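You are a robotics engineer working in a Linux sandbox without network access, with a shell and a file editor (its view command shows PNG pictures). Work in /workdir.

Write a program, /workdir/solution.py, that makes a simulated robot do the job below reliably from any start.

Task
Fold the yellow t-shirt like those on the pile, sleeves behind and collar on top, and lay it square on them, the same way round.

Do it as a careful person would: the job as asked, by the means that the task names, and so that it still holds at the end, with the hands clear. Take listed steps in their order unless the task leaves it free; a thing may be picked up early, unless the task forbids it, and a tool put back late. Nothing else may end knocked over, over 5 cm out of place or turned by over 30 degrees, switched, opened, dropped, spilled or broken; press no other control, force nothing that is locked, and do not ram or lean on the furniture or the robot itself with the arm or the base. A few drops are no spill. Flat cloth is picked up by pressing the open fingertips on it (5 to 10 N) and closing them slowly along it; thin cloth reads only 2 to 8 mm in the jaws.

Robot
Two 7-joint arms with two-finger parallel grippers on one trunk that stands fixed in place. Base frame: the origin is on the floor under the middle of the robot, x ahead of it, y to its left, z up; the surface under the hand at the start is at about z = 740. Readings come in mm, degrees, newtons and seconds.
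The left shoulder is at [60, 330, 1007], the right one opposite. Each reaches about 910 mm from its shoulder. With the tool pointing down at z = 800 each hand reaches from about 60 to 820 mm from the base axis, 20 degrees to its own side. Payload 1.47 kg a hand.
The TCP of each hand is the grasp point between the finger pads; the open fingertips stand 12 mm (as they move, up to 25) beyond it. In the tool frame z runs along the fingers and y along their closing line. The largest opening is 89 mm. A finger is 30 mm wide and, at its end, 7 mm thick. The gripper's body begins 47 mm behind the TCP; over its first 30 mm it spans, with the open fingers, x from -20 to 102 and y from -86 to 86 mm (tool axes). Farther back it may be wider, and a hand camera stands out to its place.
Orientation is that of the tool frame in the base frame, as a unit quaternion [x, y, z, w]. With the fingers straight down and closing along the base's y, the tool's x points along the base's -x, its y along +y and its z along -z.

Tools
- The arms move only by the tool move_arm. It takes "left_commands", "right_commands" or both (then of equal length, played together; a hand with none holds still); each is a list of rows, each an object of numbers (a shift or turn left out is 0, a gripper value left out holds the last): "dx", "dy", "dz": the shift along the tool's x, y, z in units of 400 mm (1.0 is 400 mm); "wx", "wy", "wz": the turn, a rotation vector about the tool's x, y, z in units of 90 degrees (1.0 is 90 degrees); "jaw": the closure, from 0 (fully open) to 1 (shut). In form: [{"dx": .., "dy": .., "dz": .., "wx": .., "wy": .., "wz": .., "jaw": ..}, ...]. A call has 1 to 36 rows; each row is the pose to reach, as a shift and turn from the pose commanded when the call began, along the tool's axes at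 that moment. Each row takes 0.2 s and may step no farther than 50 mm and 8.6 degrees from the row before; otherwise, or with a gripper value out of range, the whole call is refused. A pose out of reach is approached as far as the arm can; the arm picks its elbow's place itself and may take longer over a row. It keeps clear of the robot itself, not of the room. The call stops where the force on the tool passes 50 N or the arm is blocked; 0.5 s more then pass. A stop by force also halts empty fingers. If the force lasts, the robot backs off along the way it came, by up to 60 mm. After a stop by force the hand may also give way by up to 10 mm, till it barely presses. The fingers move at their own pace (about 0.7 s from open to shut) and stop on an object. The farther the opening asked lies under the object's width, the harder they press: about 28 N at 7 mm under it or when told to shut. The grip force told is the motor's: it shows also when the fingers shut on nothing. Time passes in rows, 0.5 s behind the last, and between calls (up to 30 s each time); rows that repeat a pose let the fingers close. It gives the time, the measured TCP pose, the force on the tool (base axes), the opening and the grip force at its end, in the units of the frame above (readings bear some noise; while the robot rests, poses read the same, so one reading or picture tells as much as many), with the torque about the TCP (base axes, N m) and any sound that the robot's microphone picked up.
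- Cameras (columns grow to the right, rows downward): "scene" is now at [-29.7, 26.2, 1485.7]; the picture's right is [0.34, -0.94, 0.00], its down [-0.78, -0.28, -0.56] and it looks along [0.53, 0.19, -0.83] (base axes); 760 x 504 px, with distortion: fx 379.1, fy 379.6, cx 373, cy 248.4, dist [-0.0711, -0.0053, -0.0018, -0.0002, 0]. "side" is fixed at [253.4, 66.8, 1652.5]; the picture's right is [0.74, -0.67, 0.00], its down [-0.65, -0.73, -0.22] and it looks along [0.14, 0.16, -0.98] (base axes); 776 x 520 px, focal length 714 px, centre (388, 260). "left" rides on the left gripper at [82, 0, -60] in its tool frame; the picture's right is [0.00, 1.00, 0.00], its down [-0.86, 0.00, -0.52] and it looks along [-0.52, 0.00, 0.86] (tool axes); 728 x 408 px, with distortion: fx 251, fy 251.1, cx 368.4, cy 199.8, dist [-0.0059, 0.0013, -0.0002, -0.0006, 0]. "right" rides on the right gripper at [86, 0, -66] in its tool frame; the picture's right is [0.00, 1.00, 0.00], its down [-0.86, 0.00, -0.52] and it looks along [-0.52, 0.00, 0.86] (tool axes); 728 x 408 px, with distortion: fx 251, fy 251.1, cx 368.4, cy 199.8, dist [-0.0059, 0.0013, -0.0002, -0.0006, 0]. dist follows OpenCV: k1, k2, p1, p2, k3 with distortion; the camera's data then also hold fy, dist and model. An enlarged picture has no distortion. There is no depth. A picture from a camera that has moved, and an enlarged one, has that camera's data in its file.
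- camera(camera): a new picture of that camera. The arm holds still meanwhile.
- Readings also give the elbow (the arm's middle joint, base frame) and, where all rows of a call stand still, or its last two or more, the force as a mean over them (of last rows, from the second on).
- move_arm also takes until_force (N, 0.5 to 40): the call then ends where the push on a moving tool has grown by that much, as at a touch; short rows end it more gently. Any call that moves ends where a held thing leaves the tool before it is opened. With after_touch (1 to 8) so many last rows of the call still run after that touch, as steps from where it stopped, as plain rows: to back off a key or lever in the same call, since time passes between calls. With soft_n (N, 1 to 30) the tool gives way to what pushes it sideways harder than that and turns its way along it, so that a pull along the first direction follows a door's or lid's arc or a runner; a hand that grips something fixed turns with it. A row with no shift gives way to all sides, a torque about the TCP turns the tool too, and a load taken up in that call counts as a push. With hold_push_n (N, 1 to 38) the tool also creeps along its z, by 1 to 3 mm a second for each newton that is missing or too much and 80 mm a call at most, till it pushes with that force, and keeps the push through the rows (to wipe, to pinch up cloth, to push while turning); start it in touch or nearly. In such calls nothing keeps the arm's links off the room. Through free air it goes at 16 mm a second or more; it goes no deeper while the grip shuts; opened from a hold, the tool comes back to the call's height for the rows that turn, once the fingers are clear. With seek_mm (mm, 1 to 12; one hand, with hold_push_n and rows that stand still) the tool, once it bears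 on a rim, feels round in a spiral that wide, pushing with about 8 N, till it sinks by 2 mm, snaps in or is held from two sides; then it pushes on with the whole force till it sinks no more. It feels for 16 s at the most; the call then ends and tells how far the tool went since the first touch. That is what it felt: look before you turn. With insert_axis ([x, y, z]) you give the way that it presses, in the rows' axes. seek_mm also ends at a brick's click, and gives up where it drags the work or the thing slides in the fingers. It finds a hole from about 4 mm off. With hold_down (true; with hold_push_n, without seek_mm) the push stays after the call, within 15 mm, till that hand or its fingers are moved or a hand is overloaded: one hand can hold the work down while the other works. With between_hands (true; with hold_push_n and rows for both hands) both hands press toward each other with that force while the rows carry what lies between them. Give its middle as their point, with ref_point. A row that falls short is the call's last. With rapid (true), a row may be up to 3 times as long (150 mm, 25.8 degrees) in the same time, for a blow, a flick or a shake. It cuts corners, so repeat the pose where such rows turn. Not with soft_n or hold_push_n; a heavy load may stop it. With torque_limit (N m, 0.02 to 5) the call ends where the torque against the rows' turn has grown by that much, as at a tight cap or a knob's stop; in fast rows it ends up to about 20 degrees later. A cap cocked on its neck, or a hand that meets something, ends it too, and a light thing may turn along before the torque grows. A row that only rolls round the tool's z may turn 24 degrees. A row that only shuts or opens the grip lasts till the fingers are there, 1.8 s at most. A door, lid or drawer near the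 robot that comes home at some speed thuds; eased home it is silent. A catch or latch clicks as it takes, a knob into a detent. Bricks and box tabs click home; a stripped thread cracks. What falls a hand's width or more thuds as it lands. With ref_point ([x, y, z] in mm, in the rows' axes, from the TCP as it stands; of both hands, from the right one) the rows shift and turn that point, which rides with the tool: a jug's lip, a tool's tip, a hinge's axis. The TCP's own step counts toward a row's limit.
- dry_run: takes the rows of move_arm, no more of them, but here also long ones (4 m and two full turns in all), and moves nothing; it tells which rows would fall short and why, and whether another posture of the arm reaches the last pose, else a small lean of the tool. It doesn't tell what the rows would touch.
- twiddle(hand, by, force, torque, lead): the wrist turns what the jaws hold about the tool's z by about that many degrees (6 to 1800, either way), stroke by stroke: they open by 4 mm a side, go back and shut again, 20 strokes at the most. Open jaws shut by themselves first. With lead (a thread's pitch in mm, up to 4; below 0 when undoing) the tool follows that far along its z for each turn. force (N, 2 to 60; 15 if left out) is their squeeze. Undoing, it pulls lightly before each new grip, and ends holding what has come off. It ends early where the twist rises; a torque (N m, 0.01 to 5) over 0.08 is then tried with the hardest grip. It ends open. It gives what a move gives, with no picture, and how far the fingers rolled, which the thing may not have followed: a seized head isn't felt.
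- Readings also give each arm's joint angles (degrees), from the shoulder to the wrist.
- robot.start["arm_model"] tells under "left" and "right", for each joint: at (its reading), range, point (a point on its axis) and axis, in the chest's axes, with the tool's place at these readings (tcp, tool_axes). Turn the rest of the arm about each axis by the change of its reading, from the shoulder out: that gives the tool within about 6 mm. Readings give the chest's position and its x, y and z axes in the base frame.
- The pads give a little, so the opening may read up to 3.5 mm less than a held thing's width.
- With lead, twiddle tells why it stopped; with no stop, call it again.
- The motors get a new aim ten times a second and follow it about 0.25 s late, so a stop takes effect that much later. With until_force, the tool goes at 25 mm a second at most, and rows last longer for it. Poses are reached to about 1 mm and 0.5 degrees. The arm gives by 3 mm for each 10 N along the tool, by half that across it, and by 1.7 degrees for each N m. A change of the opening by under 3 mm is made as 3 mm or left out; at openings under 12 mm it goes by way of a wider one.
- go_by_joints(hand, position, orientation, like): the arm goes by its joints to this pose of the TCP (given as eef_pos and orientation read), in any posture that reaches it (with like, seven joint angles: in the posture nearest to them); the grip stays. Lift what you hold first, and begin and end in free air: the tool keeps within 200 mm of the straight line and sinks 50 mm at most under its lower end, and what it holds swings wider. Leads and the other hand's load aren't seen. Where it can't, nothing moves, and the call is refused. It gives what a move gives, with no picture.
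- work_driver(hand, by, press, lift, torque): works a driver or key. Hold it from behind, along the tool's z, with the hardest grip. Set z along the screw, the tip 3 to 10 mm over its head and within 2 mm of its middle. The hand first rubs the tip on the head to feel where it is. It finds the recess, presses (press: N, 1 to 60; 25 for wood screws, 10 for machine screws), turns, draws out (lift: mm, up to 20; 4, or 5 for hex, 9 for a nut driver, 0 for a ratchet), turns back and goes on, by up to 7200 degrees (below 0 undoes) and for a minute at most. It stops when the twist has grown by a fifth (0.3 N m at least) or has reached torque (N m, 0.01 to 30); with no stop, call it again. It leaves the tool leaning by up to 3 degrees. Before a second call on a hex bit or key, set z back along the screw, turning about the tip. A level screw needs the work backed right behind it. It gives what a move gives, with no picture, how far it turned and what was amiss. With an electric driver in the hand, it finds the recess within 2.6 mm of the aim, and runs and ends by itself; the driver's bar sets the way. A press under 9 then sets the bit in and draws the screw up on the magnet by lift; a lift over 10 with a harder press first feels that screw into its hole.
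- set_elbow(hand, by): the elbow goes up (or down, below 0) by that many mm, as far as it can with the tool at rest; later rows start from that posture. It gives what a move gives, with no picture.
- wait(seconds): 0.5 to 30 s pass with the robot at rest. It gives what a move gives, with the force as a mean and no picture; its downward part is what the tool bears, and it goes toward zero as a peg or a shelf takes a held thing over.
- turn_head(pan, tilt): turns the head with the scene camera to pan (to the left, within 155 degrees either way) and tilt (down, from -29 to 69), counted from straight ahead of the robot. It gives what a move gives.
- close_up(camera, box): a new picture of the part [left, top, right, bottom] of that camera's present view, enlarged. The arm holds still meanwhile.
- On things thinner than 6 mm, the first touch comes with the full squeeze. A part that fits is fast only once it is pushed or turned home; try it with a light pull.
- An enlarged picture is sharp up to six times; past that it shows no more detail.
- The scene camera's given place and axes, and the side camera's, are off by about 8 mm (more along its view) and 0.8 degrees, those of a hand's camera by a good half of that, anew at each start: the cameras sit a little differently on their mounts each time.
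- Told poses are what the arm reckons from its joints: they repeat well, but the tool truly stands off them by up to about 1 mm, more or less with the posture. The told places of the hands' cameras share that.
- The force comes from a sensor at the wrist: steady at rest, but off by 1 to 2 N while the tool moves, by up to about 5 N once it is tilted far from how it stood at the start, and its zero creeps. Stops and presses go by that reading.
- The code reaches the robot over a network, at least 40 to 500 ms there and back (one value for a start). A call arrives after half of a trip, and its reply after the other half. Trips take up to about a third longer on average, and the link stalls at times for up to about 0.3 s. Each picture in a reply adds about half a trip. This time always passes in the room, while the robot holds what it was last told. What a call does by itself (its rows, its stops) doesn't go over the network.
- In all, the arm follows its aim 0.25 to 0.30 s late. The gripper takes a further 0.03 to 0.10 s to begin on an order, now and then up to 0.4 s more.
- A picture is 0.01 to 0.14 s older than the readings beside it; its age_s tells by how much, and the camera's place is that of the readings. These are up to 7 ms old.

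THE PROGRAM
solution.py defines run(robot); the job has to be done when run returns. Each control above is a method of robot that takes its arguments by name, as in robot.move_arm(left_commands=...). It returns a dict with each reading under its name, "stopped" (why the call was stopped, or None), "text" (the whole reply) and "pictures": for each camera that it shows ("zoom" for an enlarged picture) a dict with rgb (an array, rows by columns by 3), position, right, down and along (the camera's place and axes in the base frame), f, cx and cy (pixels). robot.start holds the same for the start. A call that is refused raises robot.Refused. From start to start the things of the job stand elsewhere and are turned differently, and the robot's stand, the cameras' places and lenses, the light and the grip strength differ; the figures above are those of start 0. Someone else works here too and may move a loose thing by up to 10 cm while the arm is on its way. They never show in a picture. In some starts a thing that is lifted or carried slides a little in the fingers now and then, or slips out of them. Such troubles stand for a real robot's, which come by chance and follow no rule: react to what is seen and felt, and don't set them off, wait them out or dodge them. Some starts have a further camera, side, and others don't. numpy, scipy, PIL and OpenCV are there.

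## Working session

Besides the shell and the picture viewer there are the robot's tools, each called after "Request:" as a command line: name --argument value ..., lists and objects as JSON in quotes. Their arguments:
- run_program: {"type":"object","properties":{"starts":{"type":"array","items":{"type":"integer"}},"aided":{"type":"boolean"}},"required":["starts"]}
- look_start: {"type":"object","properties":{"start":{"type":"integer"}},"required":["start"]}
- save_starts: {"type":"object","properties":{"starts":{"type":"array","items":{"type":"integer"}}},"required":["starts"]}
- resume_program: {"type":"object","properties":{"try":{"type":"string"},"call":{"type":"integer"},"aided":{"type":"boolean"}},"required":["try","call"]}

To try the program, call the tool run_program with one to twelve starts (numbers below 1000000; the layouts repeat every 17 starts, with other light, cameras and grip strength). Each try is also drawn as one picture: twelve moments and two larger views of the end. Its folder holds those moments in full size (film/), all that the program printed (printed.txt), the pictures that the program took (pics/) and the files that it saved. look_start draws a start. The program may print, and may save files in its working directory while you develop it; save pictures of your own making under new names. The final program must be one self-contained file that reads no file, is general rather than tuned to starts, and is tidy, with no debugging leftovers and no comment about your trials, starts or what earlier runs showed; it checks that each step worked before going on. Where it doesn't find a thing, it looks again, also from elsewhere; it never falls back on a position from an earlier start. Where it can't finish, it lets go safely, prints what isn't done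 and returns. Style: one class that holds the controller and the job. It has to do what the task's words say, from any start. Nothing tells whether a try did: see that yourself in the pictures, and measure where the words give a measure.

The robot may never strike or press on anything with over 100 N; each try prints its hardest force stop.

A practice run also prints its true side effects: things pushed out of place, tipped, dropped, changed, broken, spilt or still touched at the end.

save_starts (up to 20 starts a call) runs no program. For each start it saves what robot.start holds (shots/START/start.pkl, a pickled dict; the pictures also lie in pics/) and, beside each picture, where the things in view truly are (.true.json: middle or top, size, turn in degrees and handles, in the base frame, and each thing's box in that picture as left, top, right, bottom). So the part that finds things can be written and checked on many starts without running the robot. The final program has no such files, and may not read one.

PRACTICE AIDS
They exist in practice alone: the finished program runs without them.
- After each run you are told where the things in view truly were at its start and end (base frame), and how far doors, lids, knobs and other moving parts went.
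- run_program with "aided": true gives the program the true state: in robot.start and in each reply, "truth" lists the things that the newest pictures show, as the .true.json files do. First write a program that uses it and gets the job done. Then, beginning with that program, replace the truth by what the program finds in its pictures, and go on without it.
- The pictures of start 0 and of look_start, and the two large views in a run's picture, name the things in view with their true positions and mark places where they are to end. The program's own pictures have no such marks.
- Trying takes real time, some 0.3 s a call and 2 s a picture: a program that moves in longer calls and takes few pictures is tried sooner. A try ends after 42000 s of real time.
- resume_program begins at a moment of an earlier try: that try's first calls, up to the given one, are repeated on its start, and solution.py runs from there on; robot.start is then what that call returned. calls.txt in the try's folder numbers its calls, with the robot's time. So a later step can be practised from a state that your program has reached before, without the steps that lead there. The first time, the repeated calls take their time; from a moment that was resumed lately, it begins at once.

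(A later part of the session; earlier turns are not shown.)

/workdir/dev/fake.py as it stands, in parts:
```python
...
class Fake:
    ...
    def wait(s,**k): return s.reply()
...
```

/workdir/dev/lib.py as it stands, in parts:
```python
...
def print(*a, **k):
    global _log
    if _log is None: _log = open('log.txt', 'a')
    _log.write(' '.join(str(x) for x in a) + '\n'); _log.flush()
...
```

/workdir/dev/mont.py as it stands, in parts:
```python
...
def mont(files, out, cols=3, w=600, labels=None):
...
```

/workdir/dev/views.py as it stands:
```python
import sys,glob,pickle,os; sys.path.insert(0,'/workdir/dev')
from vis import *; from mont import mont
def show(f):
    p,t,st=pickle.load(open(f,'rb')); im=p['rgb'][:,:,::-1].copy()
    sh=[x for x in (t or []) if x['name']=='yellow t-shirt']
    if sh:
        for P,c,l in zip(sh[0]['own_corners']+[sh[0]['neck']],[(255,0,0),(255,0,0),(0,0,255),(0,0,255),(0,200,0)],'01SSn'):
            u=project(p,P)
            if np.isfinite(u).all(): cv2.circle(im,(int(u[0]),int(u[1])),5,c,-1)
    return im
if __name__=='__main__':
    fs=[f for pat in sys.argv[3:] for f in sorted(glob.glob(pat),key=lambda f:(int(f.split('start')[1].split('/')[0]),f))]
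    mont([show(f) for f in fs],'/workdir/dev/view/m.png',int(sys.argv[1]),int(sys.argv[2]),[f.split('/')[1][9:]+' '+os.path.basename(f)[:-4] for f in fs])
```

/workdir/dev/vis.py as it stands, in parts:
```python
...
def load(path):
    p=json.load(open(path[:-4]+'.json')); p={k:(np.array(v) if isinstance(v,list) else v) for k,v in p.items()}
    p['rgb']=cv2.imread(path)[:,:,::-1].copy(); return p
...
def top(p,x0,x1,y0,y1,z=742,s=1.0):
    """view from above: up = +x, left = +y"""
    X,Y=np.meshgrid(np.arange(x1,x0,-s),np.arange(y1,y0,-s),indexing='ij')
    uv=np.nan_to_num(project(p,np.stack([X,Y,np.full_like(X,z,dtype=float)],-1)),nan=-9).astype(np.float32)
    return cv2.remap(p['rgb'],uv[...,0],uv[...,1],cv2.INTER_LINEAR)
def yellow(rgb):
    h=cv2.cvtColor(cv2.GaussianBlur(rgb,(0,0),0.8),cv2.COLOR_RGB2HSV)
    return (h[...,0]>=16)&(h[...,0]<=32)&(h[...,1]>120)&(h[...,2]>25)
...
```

View /workdir/dev/view/m0.png

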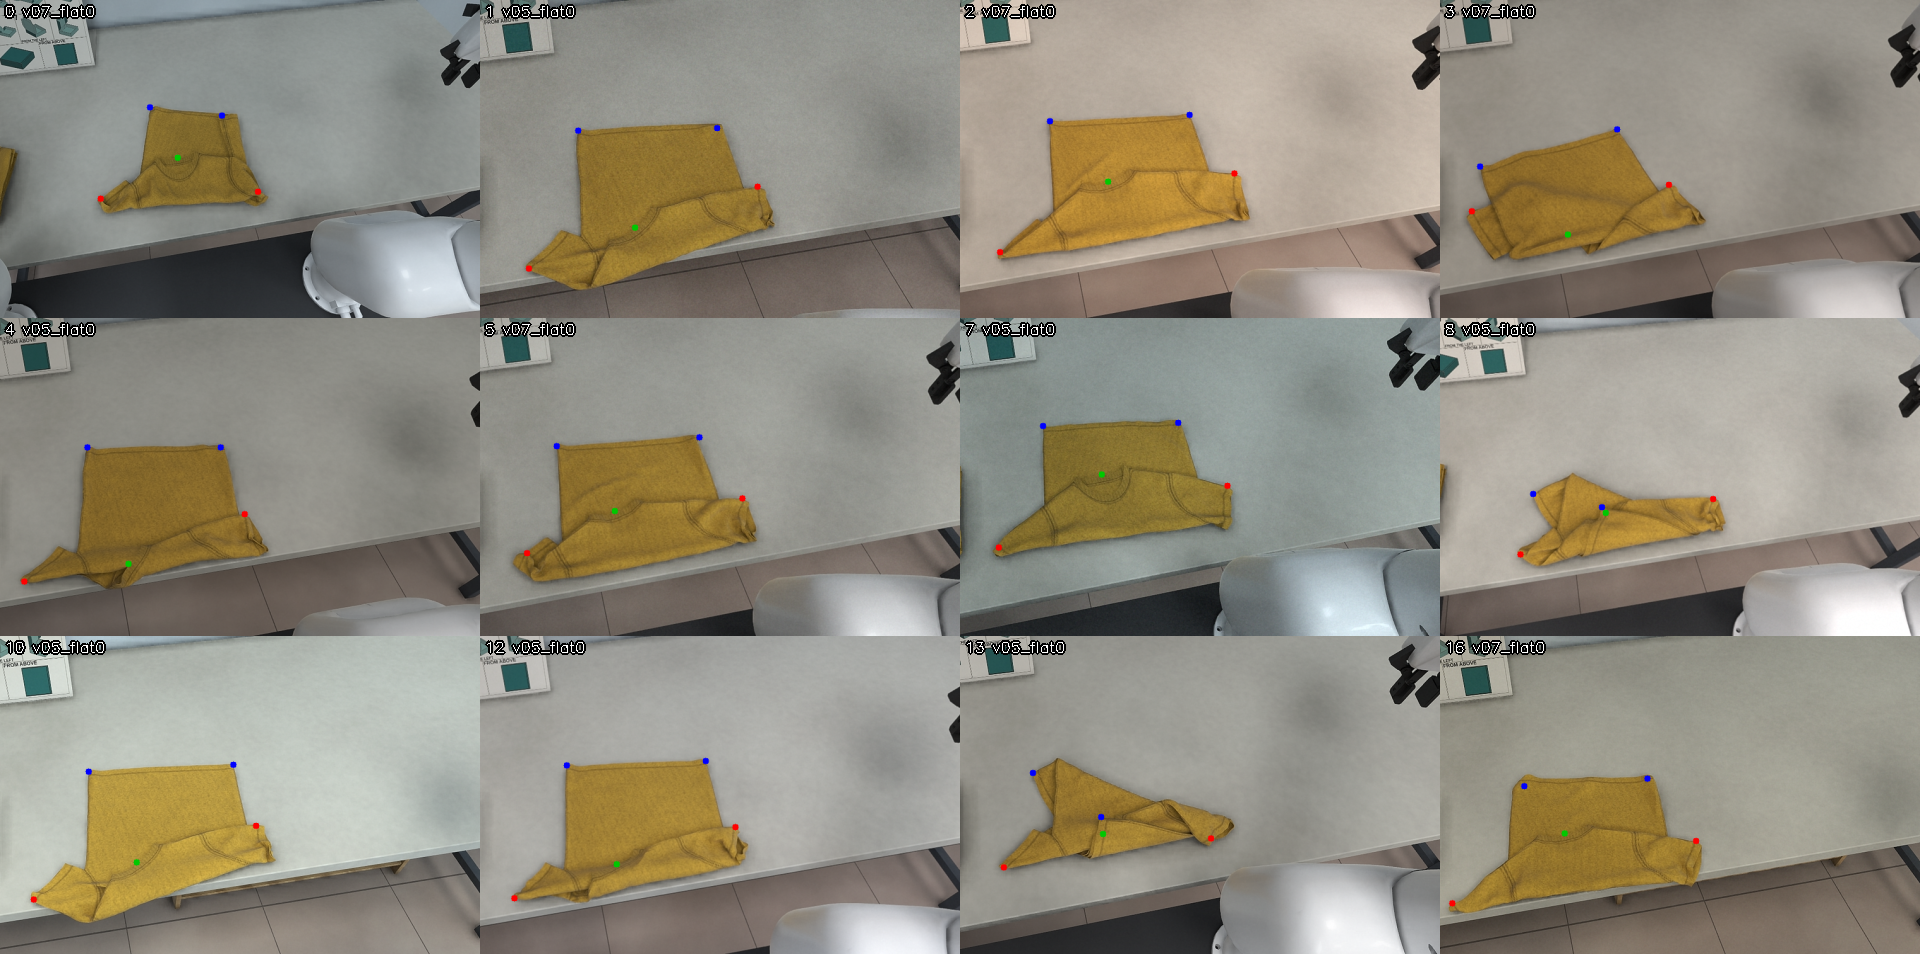

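View /workdir/dev/view/m1.png

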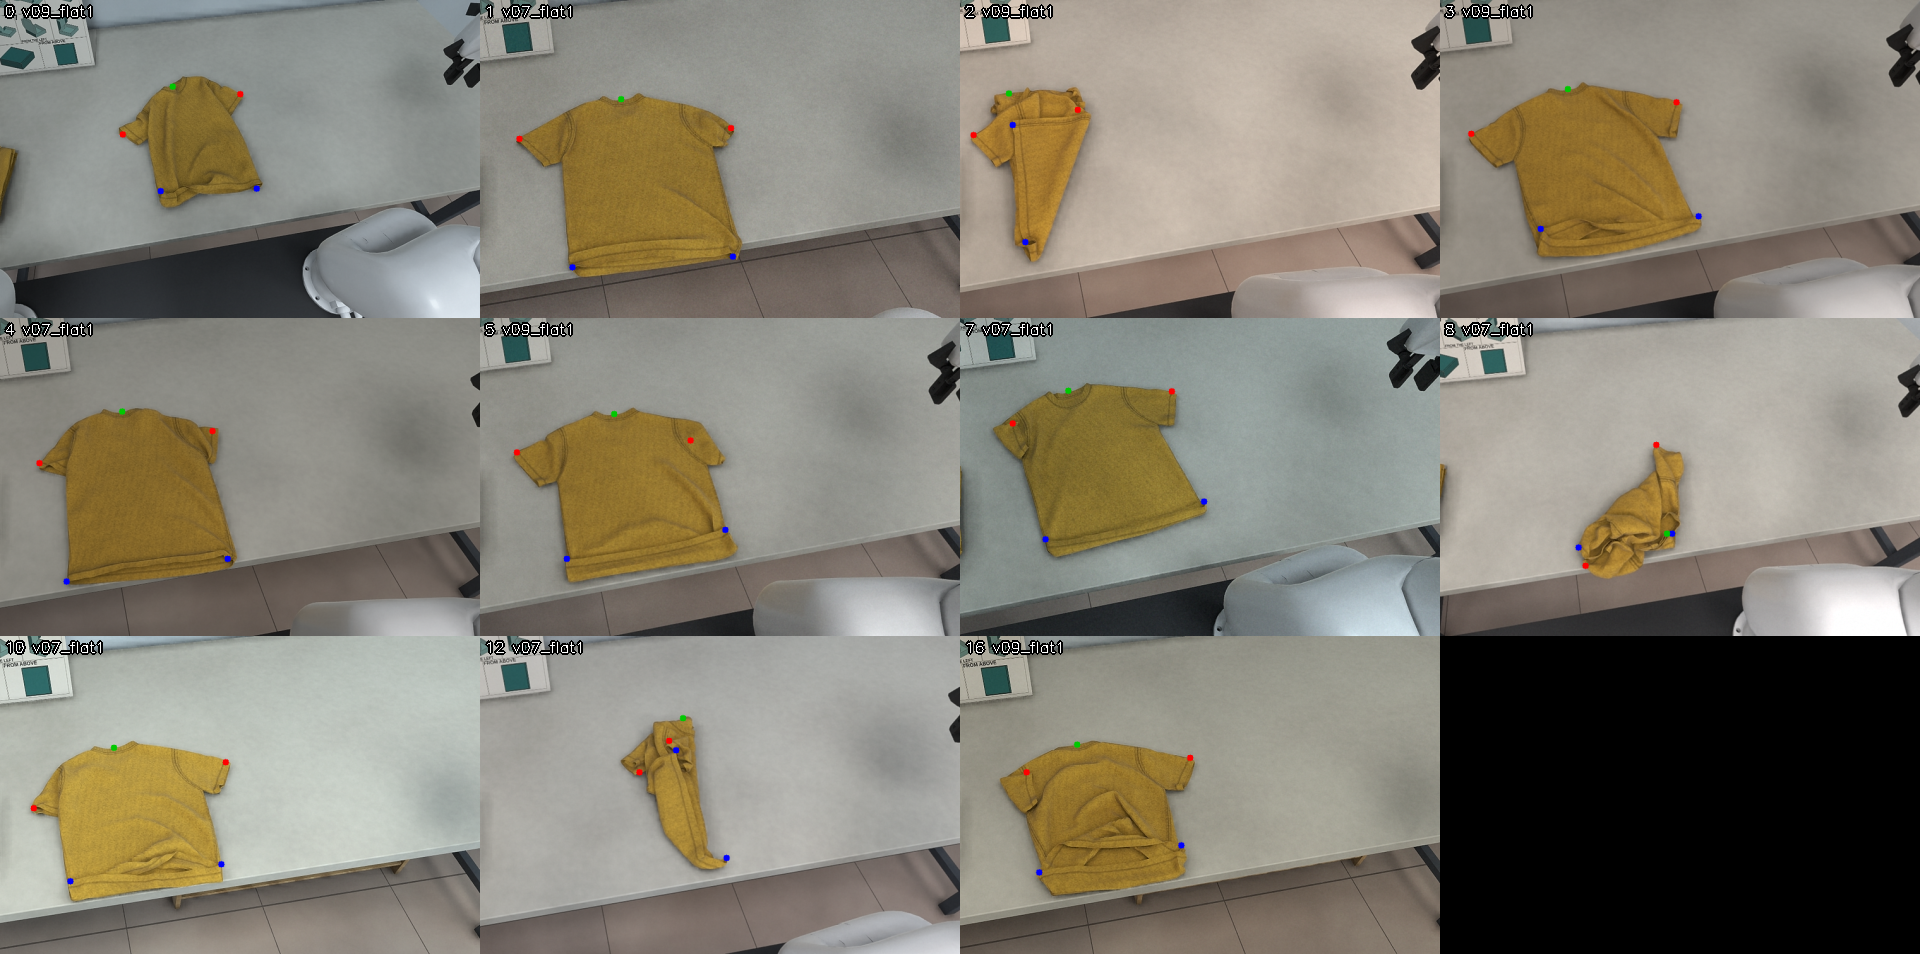

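View /workdir/dev/view/m2.png

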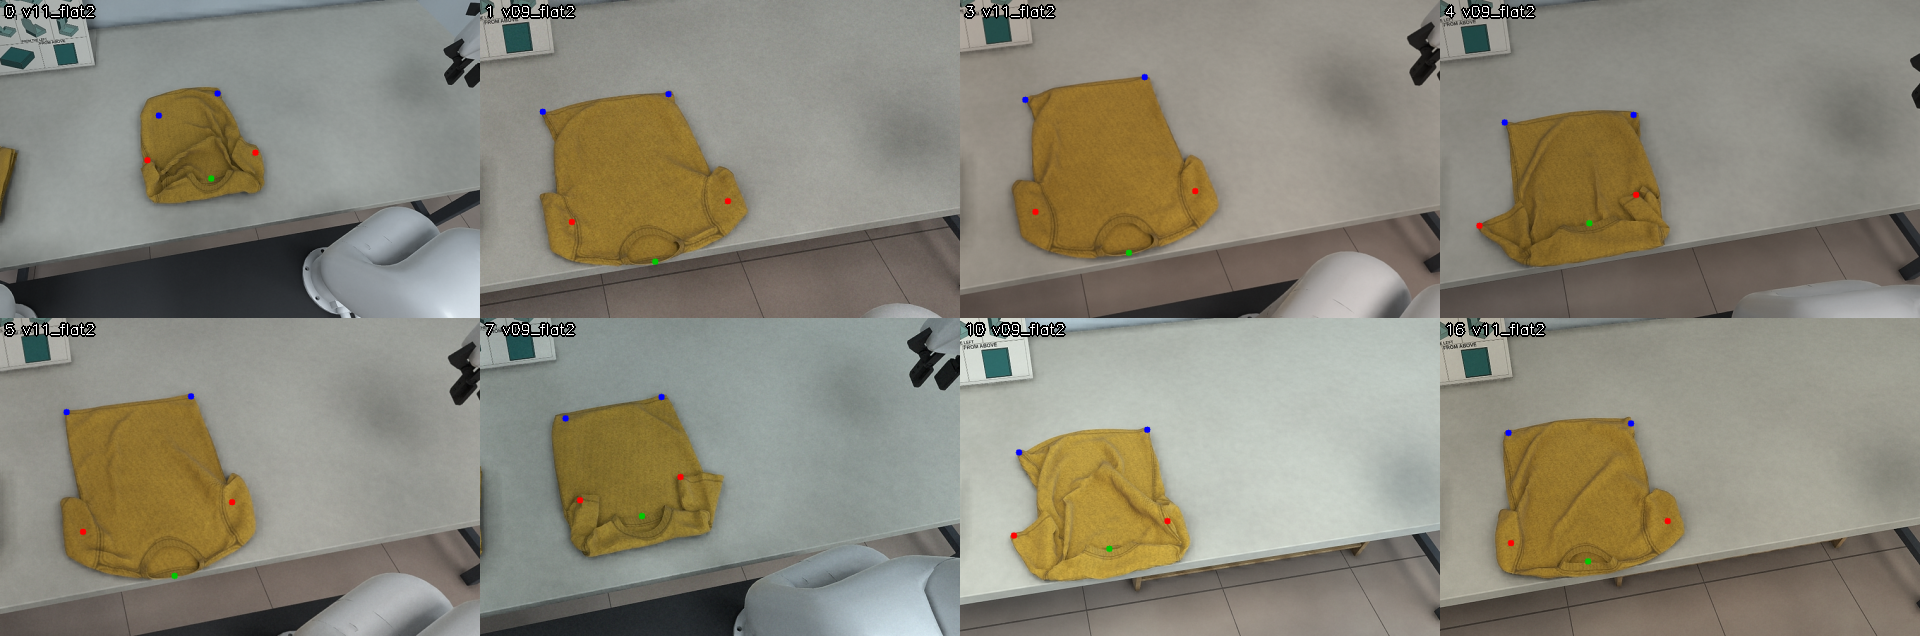

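```bash
cd /workdir; python3 dev/views.py 6 320 'runs/007_start1/v1*.pkl' 'runs/007_start3/v1[2-9]*.pkl' 'runs/007_start5/v1[2-9]*.pkl' 'runs/007_start7/v1*.pkl'; grep -c . runs/007_start1/log.txt; grep '^#' runs/007_start1/log.txt | grep -v close_up | cut -c1-110
```

```text
204
#1 go_by_joints  wall 6/6 t=3.1 stop=None []
#2 go_by_joints  wall 6/11 t=6.9 stop=None []
#3 turn_head  wall 3/14 t=7.9 stop=None []
#4 camera  wall 2/16 t=None stop=None []
#5 move_arm  wall 4/19 t=9.6 stop=None []
#8 move_arm  wall 6/29 t=11.8 stop=None []
#11 move_arm  wall 7/39 t=14.3 stop=None []
#14 move_arm  wall 6/48 t=16.7 stop=None []
#16 move_arm approach wall 35/84 t=19.9 stop=None []
#17 move_arm touch+close wall 321/405 t=29.4 stop=None ['a touch in row 7; it went on from row 8']
#18 move_arm rope wall 164/569 t=35.0 stop=None []
#20 move_arm approach wall 67/640 t=37.3 stop=None []
#21 move_arm touch+close wall 291/931 t=46.7 stop=None ['a touch in row 6; it went on from row 7']
#22 move_arm lift wall 68/999 t=48.8 stop=None []
#23 move_arm stretch wall 87/1086 t=51.5 stop=None []
#25 move_arm lay wall 161/1250 t=55.8 stop=None []
#27 move_arm release wall 53/1308 t=59.2 stop=None []
#29 move_arm approach wall 12/1322 t=61.7 stop=None []
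#30 move_arm touch+close wall 291/1613 t=69.9 stop=None ['a touch in row 5; it went on from row 6']
#31 move_arm lift wall 87/1700 t=72.6 stop=None []
#32 move_arm stretch wall 35/1735 t=74.0 stop=None []
#34 move_arm lay wall 113/1851 t=78.3 stop=None []
#35 move_arm release wall 60/1911 t=81.3 stop=None []
#37 move_arm approach wall 20/1934 t=83.7 stop=None []
#38 move_arm touch+close wall 86/2020 t=87.5 stop=None ['a touch in row 4; it went on from row 5']
#39 move_arm lift wall 66/2086 t=90.5 stop=None []
#40 move_arm stretch wall 28/2114 t=91.9 stop=None []
#42 move_arm lay wall 90/2206 t=96.2 stop=None []
#43 move_arm release wall 38/2244 t=99.2 stop=None []
#45 move_arm approach wall 9/2255 t=102.0 stop=None []
#46 move_arm touch+close wall 91/2345 t=105.7 stop=None ['a touch in row 4; it went on from row 5']
#47 move_arm fold wall 100/2445 t=108.7 stop=None []
#48 move_arm release wall 70/2515 t=112.9 stop=None []
#50 move_arm approach wall 34/2551 t=116.3 stop=None []
#51 move_arm touch+close wall 298/2849 t=125.3 stop=None ['a touch in row 5; it went on from row 6']
#52 move_arm fold wall 56/2905 t=127.1 stop=None []
#53 move_arm release wall 61/2966 t=131.1 stop=None []
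#56 move_arm approach wall 27/2997 t=134.5 stop=None []
#57 move_arm touch+close wall 327/3323 t=143.1 stop=None ['a touch in row 5; it went on from row 6']
#58 move_arm fold wall 58/3382 t=144.6 stop=stopped in row 4 (right hand): the held thing left the tool; the c
#59 move_arm release wall 52/3434 t=148.7 stop=None []
#61 move_arm approach wall 33/3468 t=151.5 stop=None []
#62 move_arm touch+close wall 415/3883 t=165.4 stop=None ['a touch in row 9; it went on from row 10']
#63 move_arm lift packet wall 72/3955 t=167.4 stop=None []
#65 move_arm place wall 143/4101 t=171.3 stop=None []
#66 move_arm release wall 74/4175 t=176.1 stop=None []
```

View /workdir/dev/view/m.png

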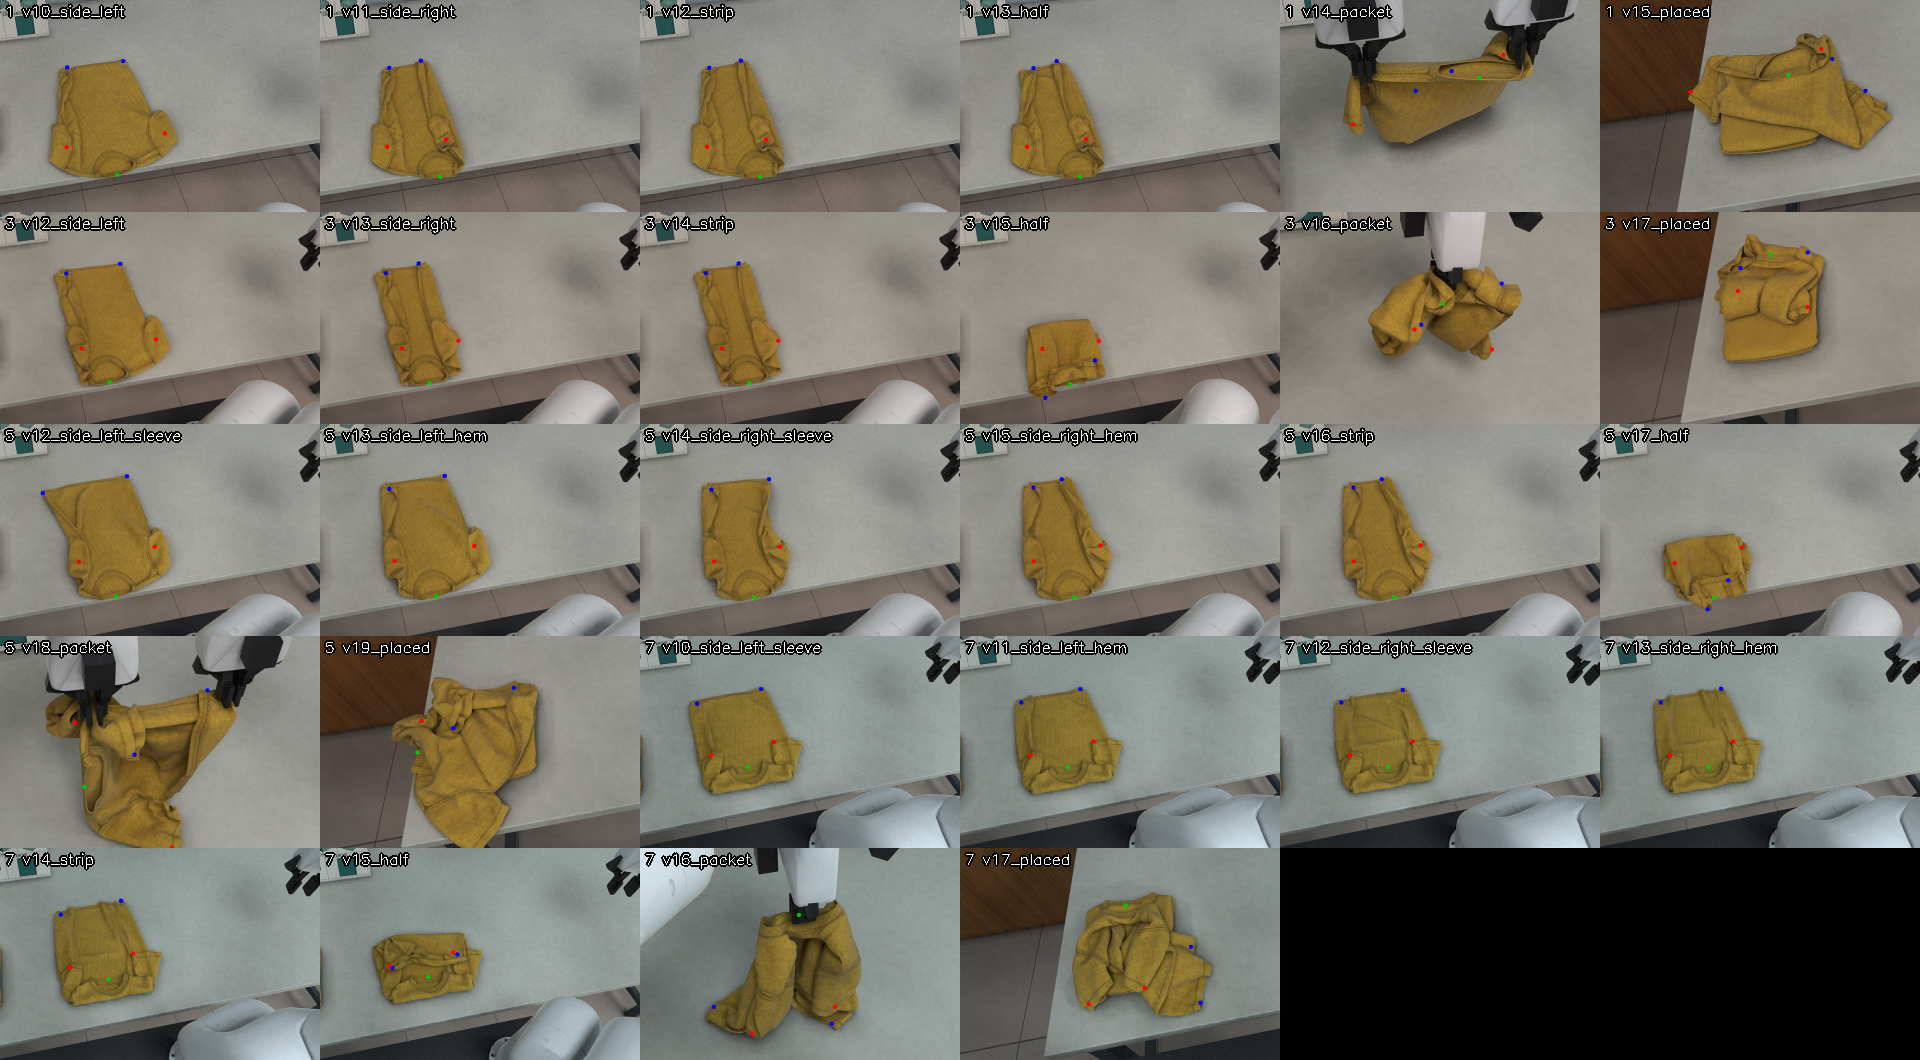

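```bash
cd /workdir; cp solution.py dev/exp007.py; cat > solution.py <<'EOF'
import time
def run(robot):
    print('begin', time.time())
    robot.wait(seconds=0.5)
    print('end', time.time())
EOF
head -20 runs/007_start1/calls.txt | cut -c1-100; sed -n '/^#29/,/^#46/p' runs/007_start1/log.txt | cut -c1-170
```

```text
1 3.1 s go_by_joints
2 6.9 s go_by_joints
3 7.9 s turn_head
4 8.0 s camera
5 9.6 s move_arm
6 9.6 s close_up
7 9.7 s close_up
8 11.8 s move_arm
9 11.9 s close_up
10 12.0 s close_up
11 14.3 s move_arm
12 14.3 s close_up
13 14.4 s close_up
14 16.7 s move_arm
15 16.8 s close_up
16 19.9 s move_arm
17 29.4 s move_arm
18 35.0 s move_arm
19 35.0 s close_up
20 37.3 s move_arm
#29 move_arm approach wall 12/1322 t=61.7 stop=None []
      l [655.4, -89.5, 788.1] F [0.6, 0.0, 1.9] gap 26.7 0.0 q [23, 60, 10, 61, 18, 53, -82]
      r [616.6, -367.5, 783.1] F [1.1, 0.0, 1.6] gap 27.3 0.1 q [4, 31, -9, 107, 7, 42, 101]
#30 move_arm touch+close wall 291/1613 t=69.9 stop=None ['a touch in row 5; it went on from row 6']
      l [654.5, -86.4, 769.4] F [0.2, 0.2, 0.8] gap 2.7 27.6 q [23, 61, 10, 61, 18, 52, -82]
      r [615.3, -367.2, 768.0] F [0.1, -0.1, 0.8] gap 3.5 28.0 q [4, 33, -9, 108, 8, 40, 100]
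   height {'left': np.float64(1.6), 'right': np.float64(3.4)}
#31 move_arm lift wall 87/1700 t=72.6 stop=None []
      l [822.3, -31.8, 1168.2] F [-0.8, -0.7, -1.8] gap 2.4 27.2 q [23, 45, 6, 67, 9, -16, -86]
      r [824.7, -306.5, 1180.0] F [0.0, 0.0, -1.4] gap 3.2 27.2 q [9, 26, -10, 72, 8, 31, 107]
#32 move_arm stretch wall 35/1735 t=74.0 stop=None []
      l [822.2, -14.0, 1167.9] F [-1.1, -2.4, -1.5] gap 2.4 27.2 q [19, 43, 11, 71, 5, -18, -86]
      r [824.7, -325.5, 1179.1] F [0.0, 1.8, -1.5] gap 3.2 27.5 q [7, 26, -9, 72, 10, 31, 104]
   stretched 263 -> 300
#33 close_up  wall 3/1738 t=None stop=None 
      truth [[844, -345, 1155], [851, -12, 1162], [886, -5, 827], [861, -370, 830]] [882.0, -187.0, 763.0] 0.13 top 1177.0
#34 move_arm lay wall 113/1851 t=78.3 stop=None []
      l [376.6, -25.9, 775.5] F [-0.2, -1.7, 1.5] gap 2.4 26.7 q [58, 20, -10, 127, 5, 33, -54]
      r [375.4, -322.8, 776.9] F [0.3, 2.1, 0.4] gap 2.7 27.2 q [11, -5, -10, 161, -2, 24, 112]
#35 move_arm release wall 60/1911 t=81.3 stop=None []
      l [330.9, 479.2, 1046.2] F [-0.1, 0.0, -0.3] gap 29.7 0.1 q [12, -40, -29, 133, -18, 83, 10]
      r [329.7, -619.9, 1046.0] F [0.1, 0.1, 0.1] gap 30.0 0.1 q [16, -29, -51, 120, -23, 80, -7]
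#36 close_up  wall 3/1914 t=None stop=None 
      truth [[329, -318, 727], [344, -30, 758], [670, 38, 741], [618, -416, 743]] [750.0, -201.0, 742.0] 0.92 top 768.0
   pinch left [727.  -90.2] az -79 lean 40
   pinch right [ 706.  -309.2] az -94 lean 0
#37 move_arm approach wall 20/1934 t=83.7 stop=None []
      l [728.2, -73.5, 785.4] F [0.9, 0.0, 1.8] gap 26.5 0.1 q [31, 65, -12, 57, 61, 48, -90]
      r [709.0, -309.6, 784.4] F [0.6, 0.3, 1.6] gap 26.7 0.0 q [23, 52, -31, 78, 29, 58, 80]
#38 move_arm touch+close wall 86/2020 t=87.5 stop=None ['a touch in row 4; it went on from row 5']
      l [726.8, -72.2, 769.1] F [-0.2, 0.3, 2.8] gap 1.9 27.7 q [30, 66, -11, 57, 61, 46, -91]
      r [706.5, -309.2, 767.6] F [-0.1, 0.2, 1.4] gap 2.4 27.8 q [23, 53, -31, 78, 29, 57, 80]
   height {'left': np.float64(1.8), 'right': np.float64(3.0)}
#39 move_arm lift wall 66/2086 t=90.5 stop=None []
      l [824.6, -54.9, 1164.4] F [-0.8, -0.7, -2.1] gap 1.9 27.5 q [33, 52, 1, 45, 81, -7, -133]
      r [827.5, -280.2, 1180.9] F [-0.2, -0.3, -1.3] gap 2.4 27.9 q [28, 31, -36, 69, 29, 35, 83]
#40 move_arm stretch wall 28/2114 t=91.9 stop=None []
      l [824.3, -35.9, 1164.5] F [-0.6, -2.2, -1.6] gap 1.9 27.8 q [28, 50, 11, 44, 94, -9, -154]
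      r [827.2, -299.2, 1181.4] F [0.1, 1.8, -1.6] gap 2.4 27.7 q [26, 31, -34, 69, 30, 35, 80]
   stretched 213 -> 251
#41 close_up  wall 2/2116 t=None stop=None 
      truth [[808, -297, 779], [820, -51, 768], [809, -9, 1038], [829, -378, 1064]] [847.0, -175.0, 1188.0] 0.12 top 1196.0
#42 move_arm lay wall 90/2206 t=96.2 stop=None []
      l [374.0, -52.4, 778.6] F [0.0, -1.4, 0.1] gap 1.9 28.3 q [94, 30, -44, 121, 32, 41, -51]
      r [375.0, -296.1, 776.7] F [0.5, 1.3, 0.6] gap 2.4 27.6 q [44, -6, -39, 160, -9, 25, 106]
#43 move_arm release wall 38/2244 t=99.2 stop=None []
      l [330.3, 479.8, 1042.8] F [-0.5, -0.1, -0.3] gap 30.0 0.0 q [41, -57, -45, 132, -36, 95, 30]
      r [329.3, -620.4, 1043.3] F [-0.1, 0.1, 0.0] gap 30.5 0.1 q [40, -51, -59, 118, -42, 93, 10]
#44 close_up  wall 1/2246 t=None stop=None 
      truth [[747, -311, 742], [733, -19, 751], [444, -42, 741], [438, -344, 741]] [332.0, -172.0, 751.0] 0.89 top 769.0
   pinch left [719.2 -29.2] az 1 lean 15
   pinch right [469.2 -55.6] az 1 lean 0
#45 move_arm approach wall 9/2255 t=102.0 stop=None []
      l [714.8, -29.1, 784.0] F [-0.5, -0.3, 1.3] gap 26.7 0.1 q [50, 68, -39, 56, 34, 53, 20]
      r [470.0, -56.6, 778.4] F [0.0, 0.2, 0.4] gap 27.3 0.2 q [76, 30, -44, 121, 31, 41, 11]
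#46 move_arm touch+close wall 91/2345 t=105.7 stop=None ['a touch in row 4; it went on from row 5']
```

Request:
resume_program --try "007_start1" --call 16 --aided true

```text
start 1: the program ran to its end; ended at 21 s after 1 calls; force stops 0; side effects: tee is still touched; picture: runs/008_start1/film.png
truly, at the start (base frame, mm): yellow t-shirt middle [574.0, -35.0, 770.0], its own corners (two of the hem, then the upper outer ends) [[542.0, -43.0, 751.0], [566.0, -52.0, 741.0], [617.0, -130.0, 741.0], [569.0, 67.0, 742.0]], the middle of its top edge [623.0, -26.0, 742.0], 22% lying open; folded yellow t-shirt middle [542.0, 216.0, 771.0], turned -89.0 degrees; folded yellow t-shirt middle [552.0, 220.0, 750.0], turned -91.0 degrees
truly, at the end (base frame, mm): yellow t-shirt middle [574.0, -35.0, 770.0], its own corners (two of the hem, then the upper outer ends) [[542.0, -43.0, 751.0], [566.0, -52.0, 741.0], [617.0, -130.0, 741.0], [569.0, 67.0, 742.0]], the middle of its top edge [623.0, -26.0, 742.0], 22% lying open; folded yellow t-shirt middle [542.0, 216.0, 771.0], turned -89.0 degrees; folded yellow t-shirt middle [552.0, 220.0, 750.0], turned -91.0 degrees
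begin 1798430518.7627194
end 1798430527.798836
```

Request:
resume_program --try "007_start3" --call 16 --aided true

```text
start 3: the program ran to its end; ended at 20 s after 1 calls; force stops 0; side effects: tee is still touched; picture: runs/009_start3/film.png
truly, at the start (base frame, mm): yellow t-shirt middle [523.0, -96.0, 770.0], its own corners (two of the hem, then the upper outer ends) [[493.0, -111.0, 751.0], [519.0, -114.0, 741.0], [587.0, -178.0, 741.0], [493.0, 2.0, 742.0]], the middle of its top edge [567.0, -76.0, 742.0], 22% lying open; folded yellow t-shirt middle [442.0, 215.0, 771.0], turned -89.0 degrees; folded yellow t-shirt middle [452.0, 220.0, 750.0], turned -91.0 degrees
truly, at the end (base frame, mm): yellow t-shirt middle [523.0, -96.0, 770.0], its own corners (two of the hem, then the upper outer ends) [[493.0, -111.0, 751.0], [519.0, -114.0, 741.0], [587.0, -178.0, 741.0], [493.0, 2.0, 742.0]], the middle of its top edge [567.0, -76.0, 742.0], 22% lying open; folded yellow t-shirt middle [442.0, 215.0, 771.0], turned -89.0 degrees; folded yellow t-shirt middle [452.0, 220.0, 750.0], turned -91.0 degrees
begin 1798430627.4839973
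end 1798430637.3457472
```

```bash
cd /workdir; cat > dev/tops.py <<'EOF'
import sys,glob,pickle,os; sys.path.insert(0,'/workdir/dev')
from vis import *; from mont import mont
def show(f,half=300,z=744,dots=True):
    p,t,st=pickle.load(open(f,'rb'))
    sh=[x for x in (t or []) if x['name']=='yellow t-shirt']
    im=top(p,150,1000,-800,150,z,4.0); m=cv2.morphologyEx(yellow(im).astype(np.uint8),cv2.MORPH_OPEN,np.ones((3,3)))
    n,l,s,c=cv2.connectedComponentsWithStats(m); k=1+np.argmax(s[1:,4]); cx=1000-4*(s[k,1]+s[k,3]/2); cy=150-4*(s[k,0]+s[k,2]/2)
    cx,cy=round(cx/50)*50,round(cy/50)*50
    im=top(p,cx-half,cx+half,cy-half,cy+half,z,1.0)[:,:,::-1].copy()
    for k in range(0,2*half,50):
        for j in range(0,2*half,50): cv2.circle(im,(k,j),1,(255,255,255),-1)
    if sh and dots:
        for P,c in zip(sh[0]['own_corners']+[sh[0]['neck']],[(255,0,0),(255,0,0),(0,0,255),(0,0,255),(0,200,0)]):
            cv2.circle(im,(int(cy+half-P[1]),int(cx+half-P[0])),3,c,-1)
    cv2.putText(im,f'{cx},{cy}',(4,2*half-8),0,0.5,(0,0,0),1)
    return im
if __name__=='__main__':
    fs=[f for pat in sys.argv[4:] for f in sorted(glob.glob(pat),key=lambda f:(int(f.split('start')[1].split('/')[0]),f))]
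    mont([show(f,int(sys.argv[3])) for f in fs],'/workdir/dev/view/m.png',int(sys.argv[1]),int(sys.argv[2]),[f.split('/')[1][9:]+' '+os.path.basename(f)[:-4] for f in fs])
EOF
python3 dev/tops.py 3 600 300 'runs/007_start[1357]/v*_flat1.pkl' 'runs/007_start[14]/v*_flat0.pkl'; cp dev/view/m.png dev/view/m0.png
python3 dev/views.py 6 320 'runs/007_start[1457]/v*_hang0.pkl' 'runs/007_start1[02]/v*_hang0.pkl' 'runs/007*/v*_hang_r0.pkl' 'runs/007_start[1357]/v*_hang_r1.pkl'
```

```text
(no output)
```

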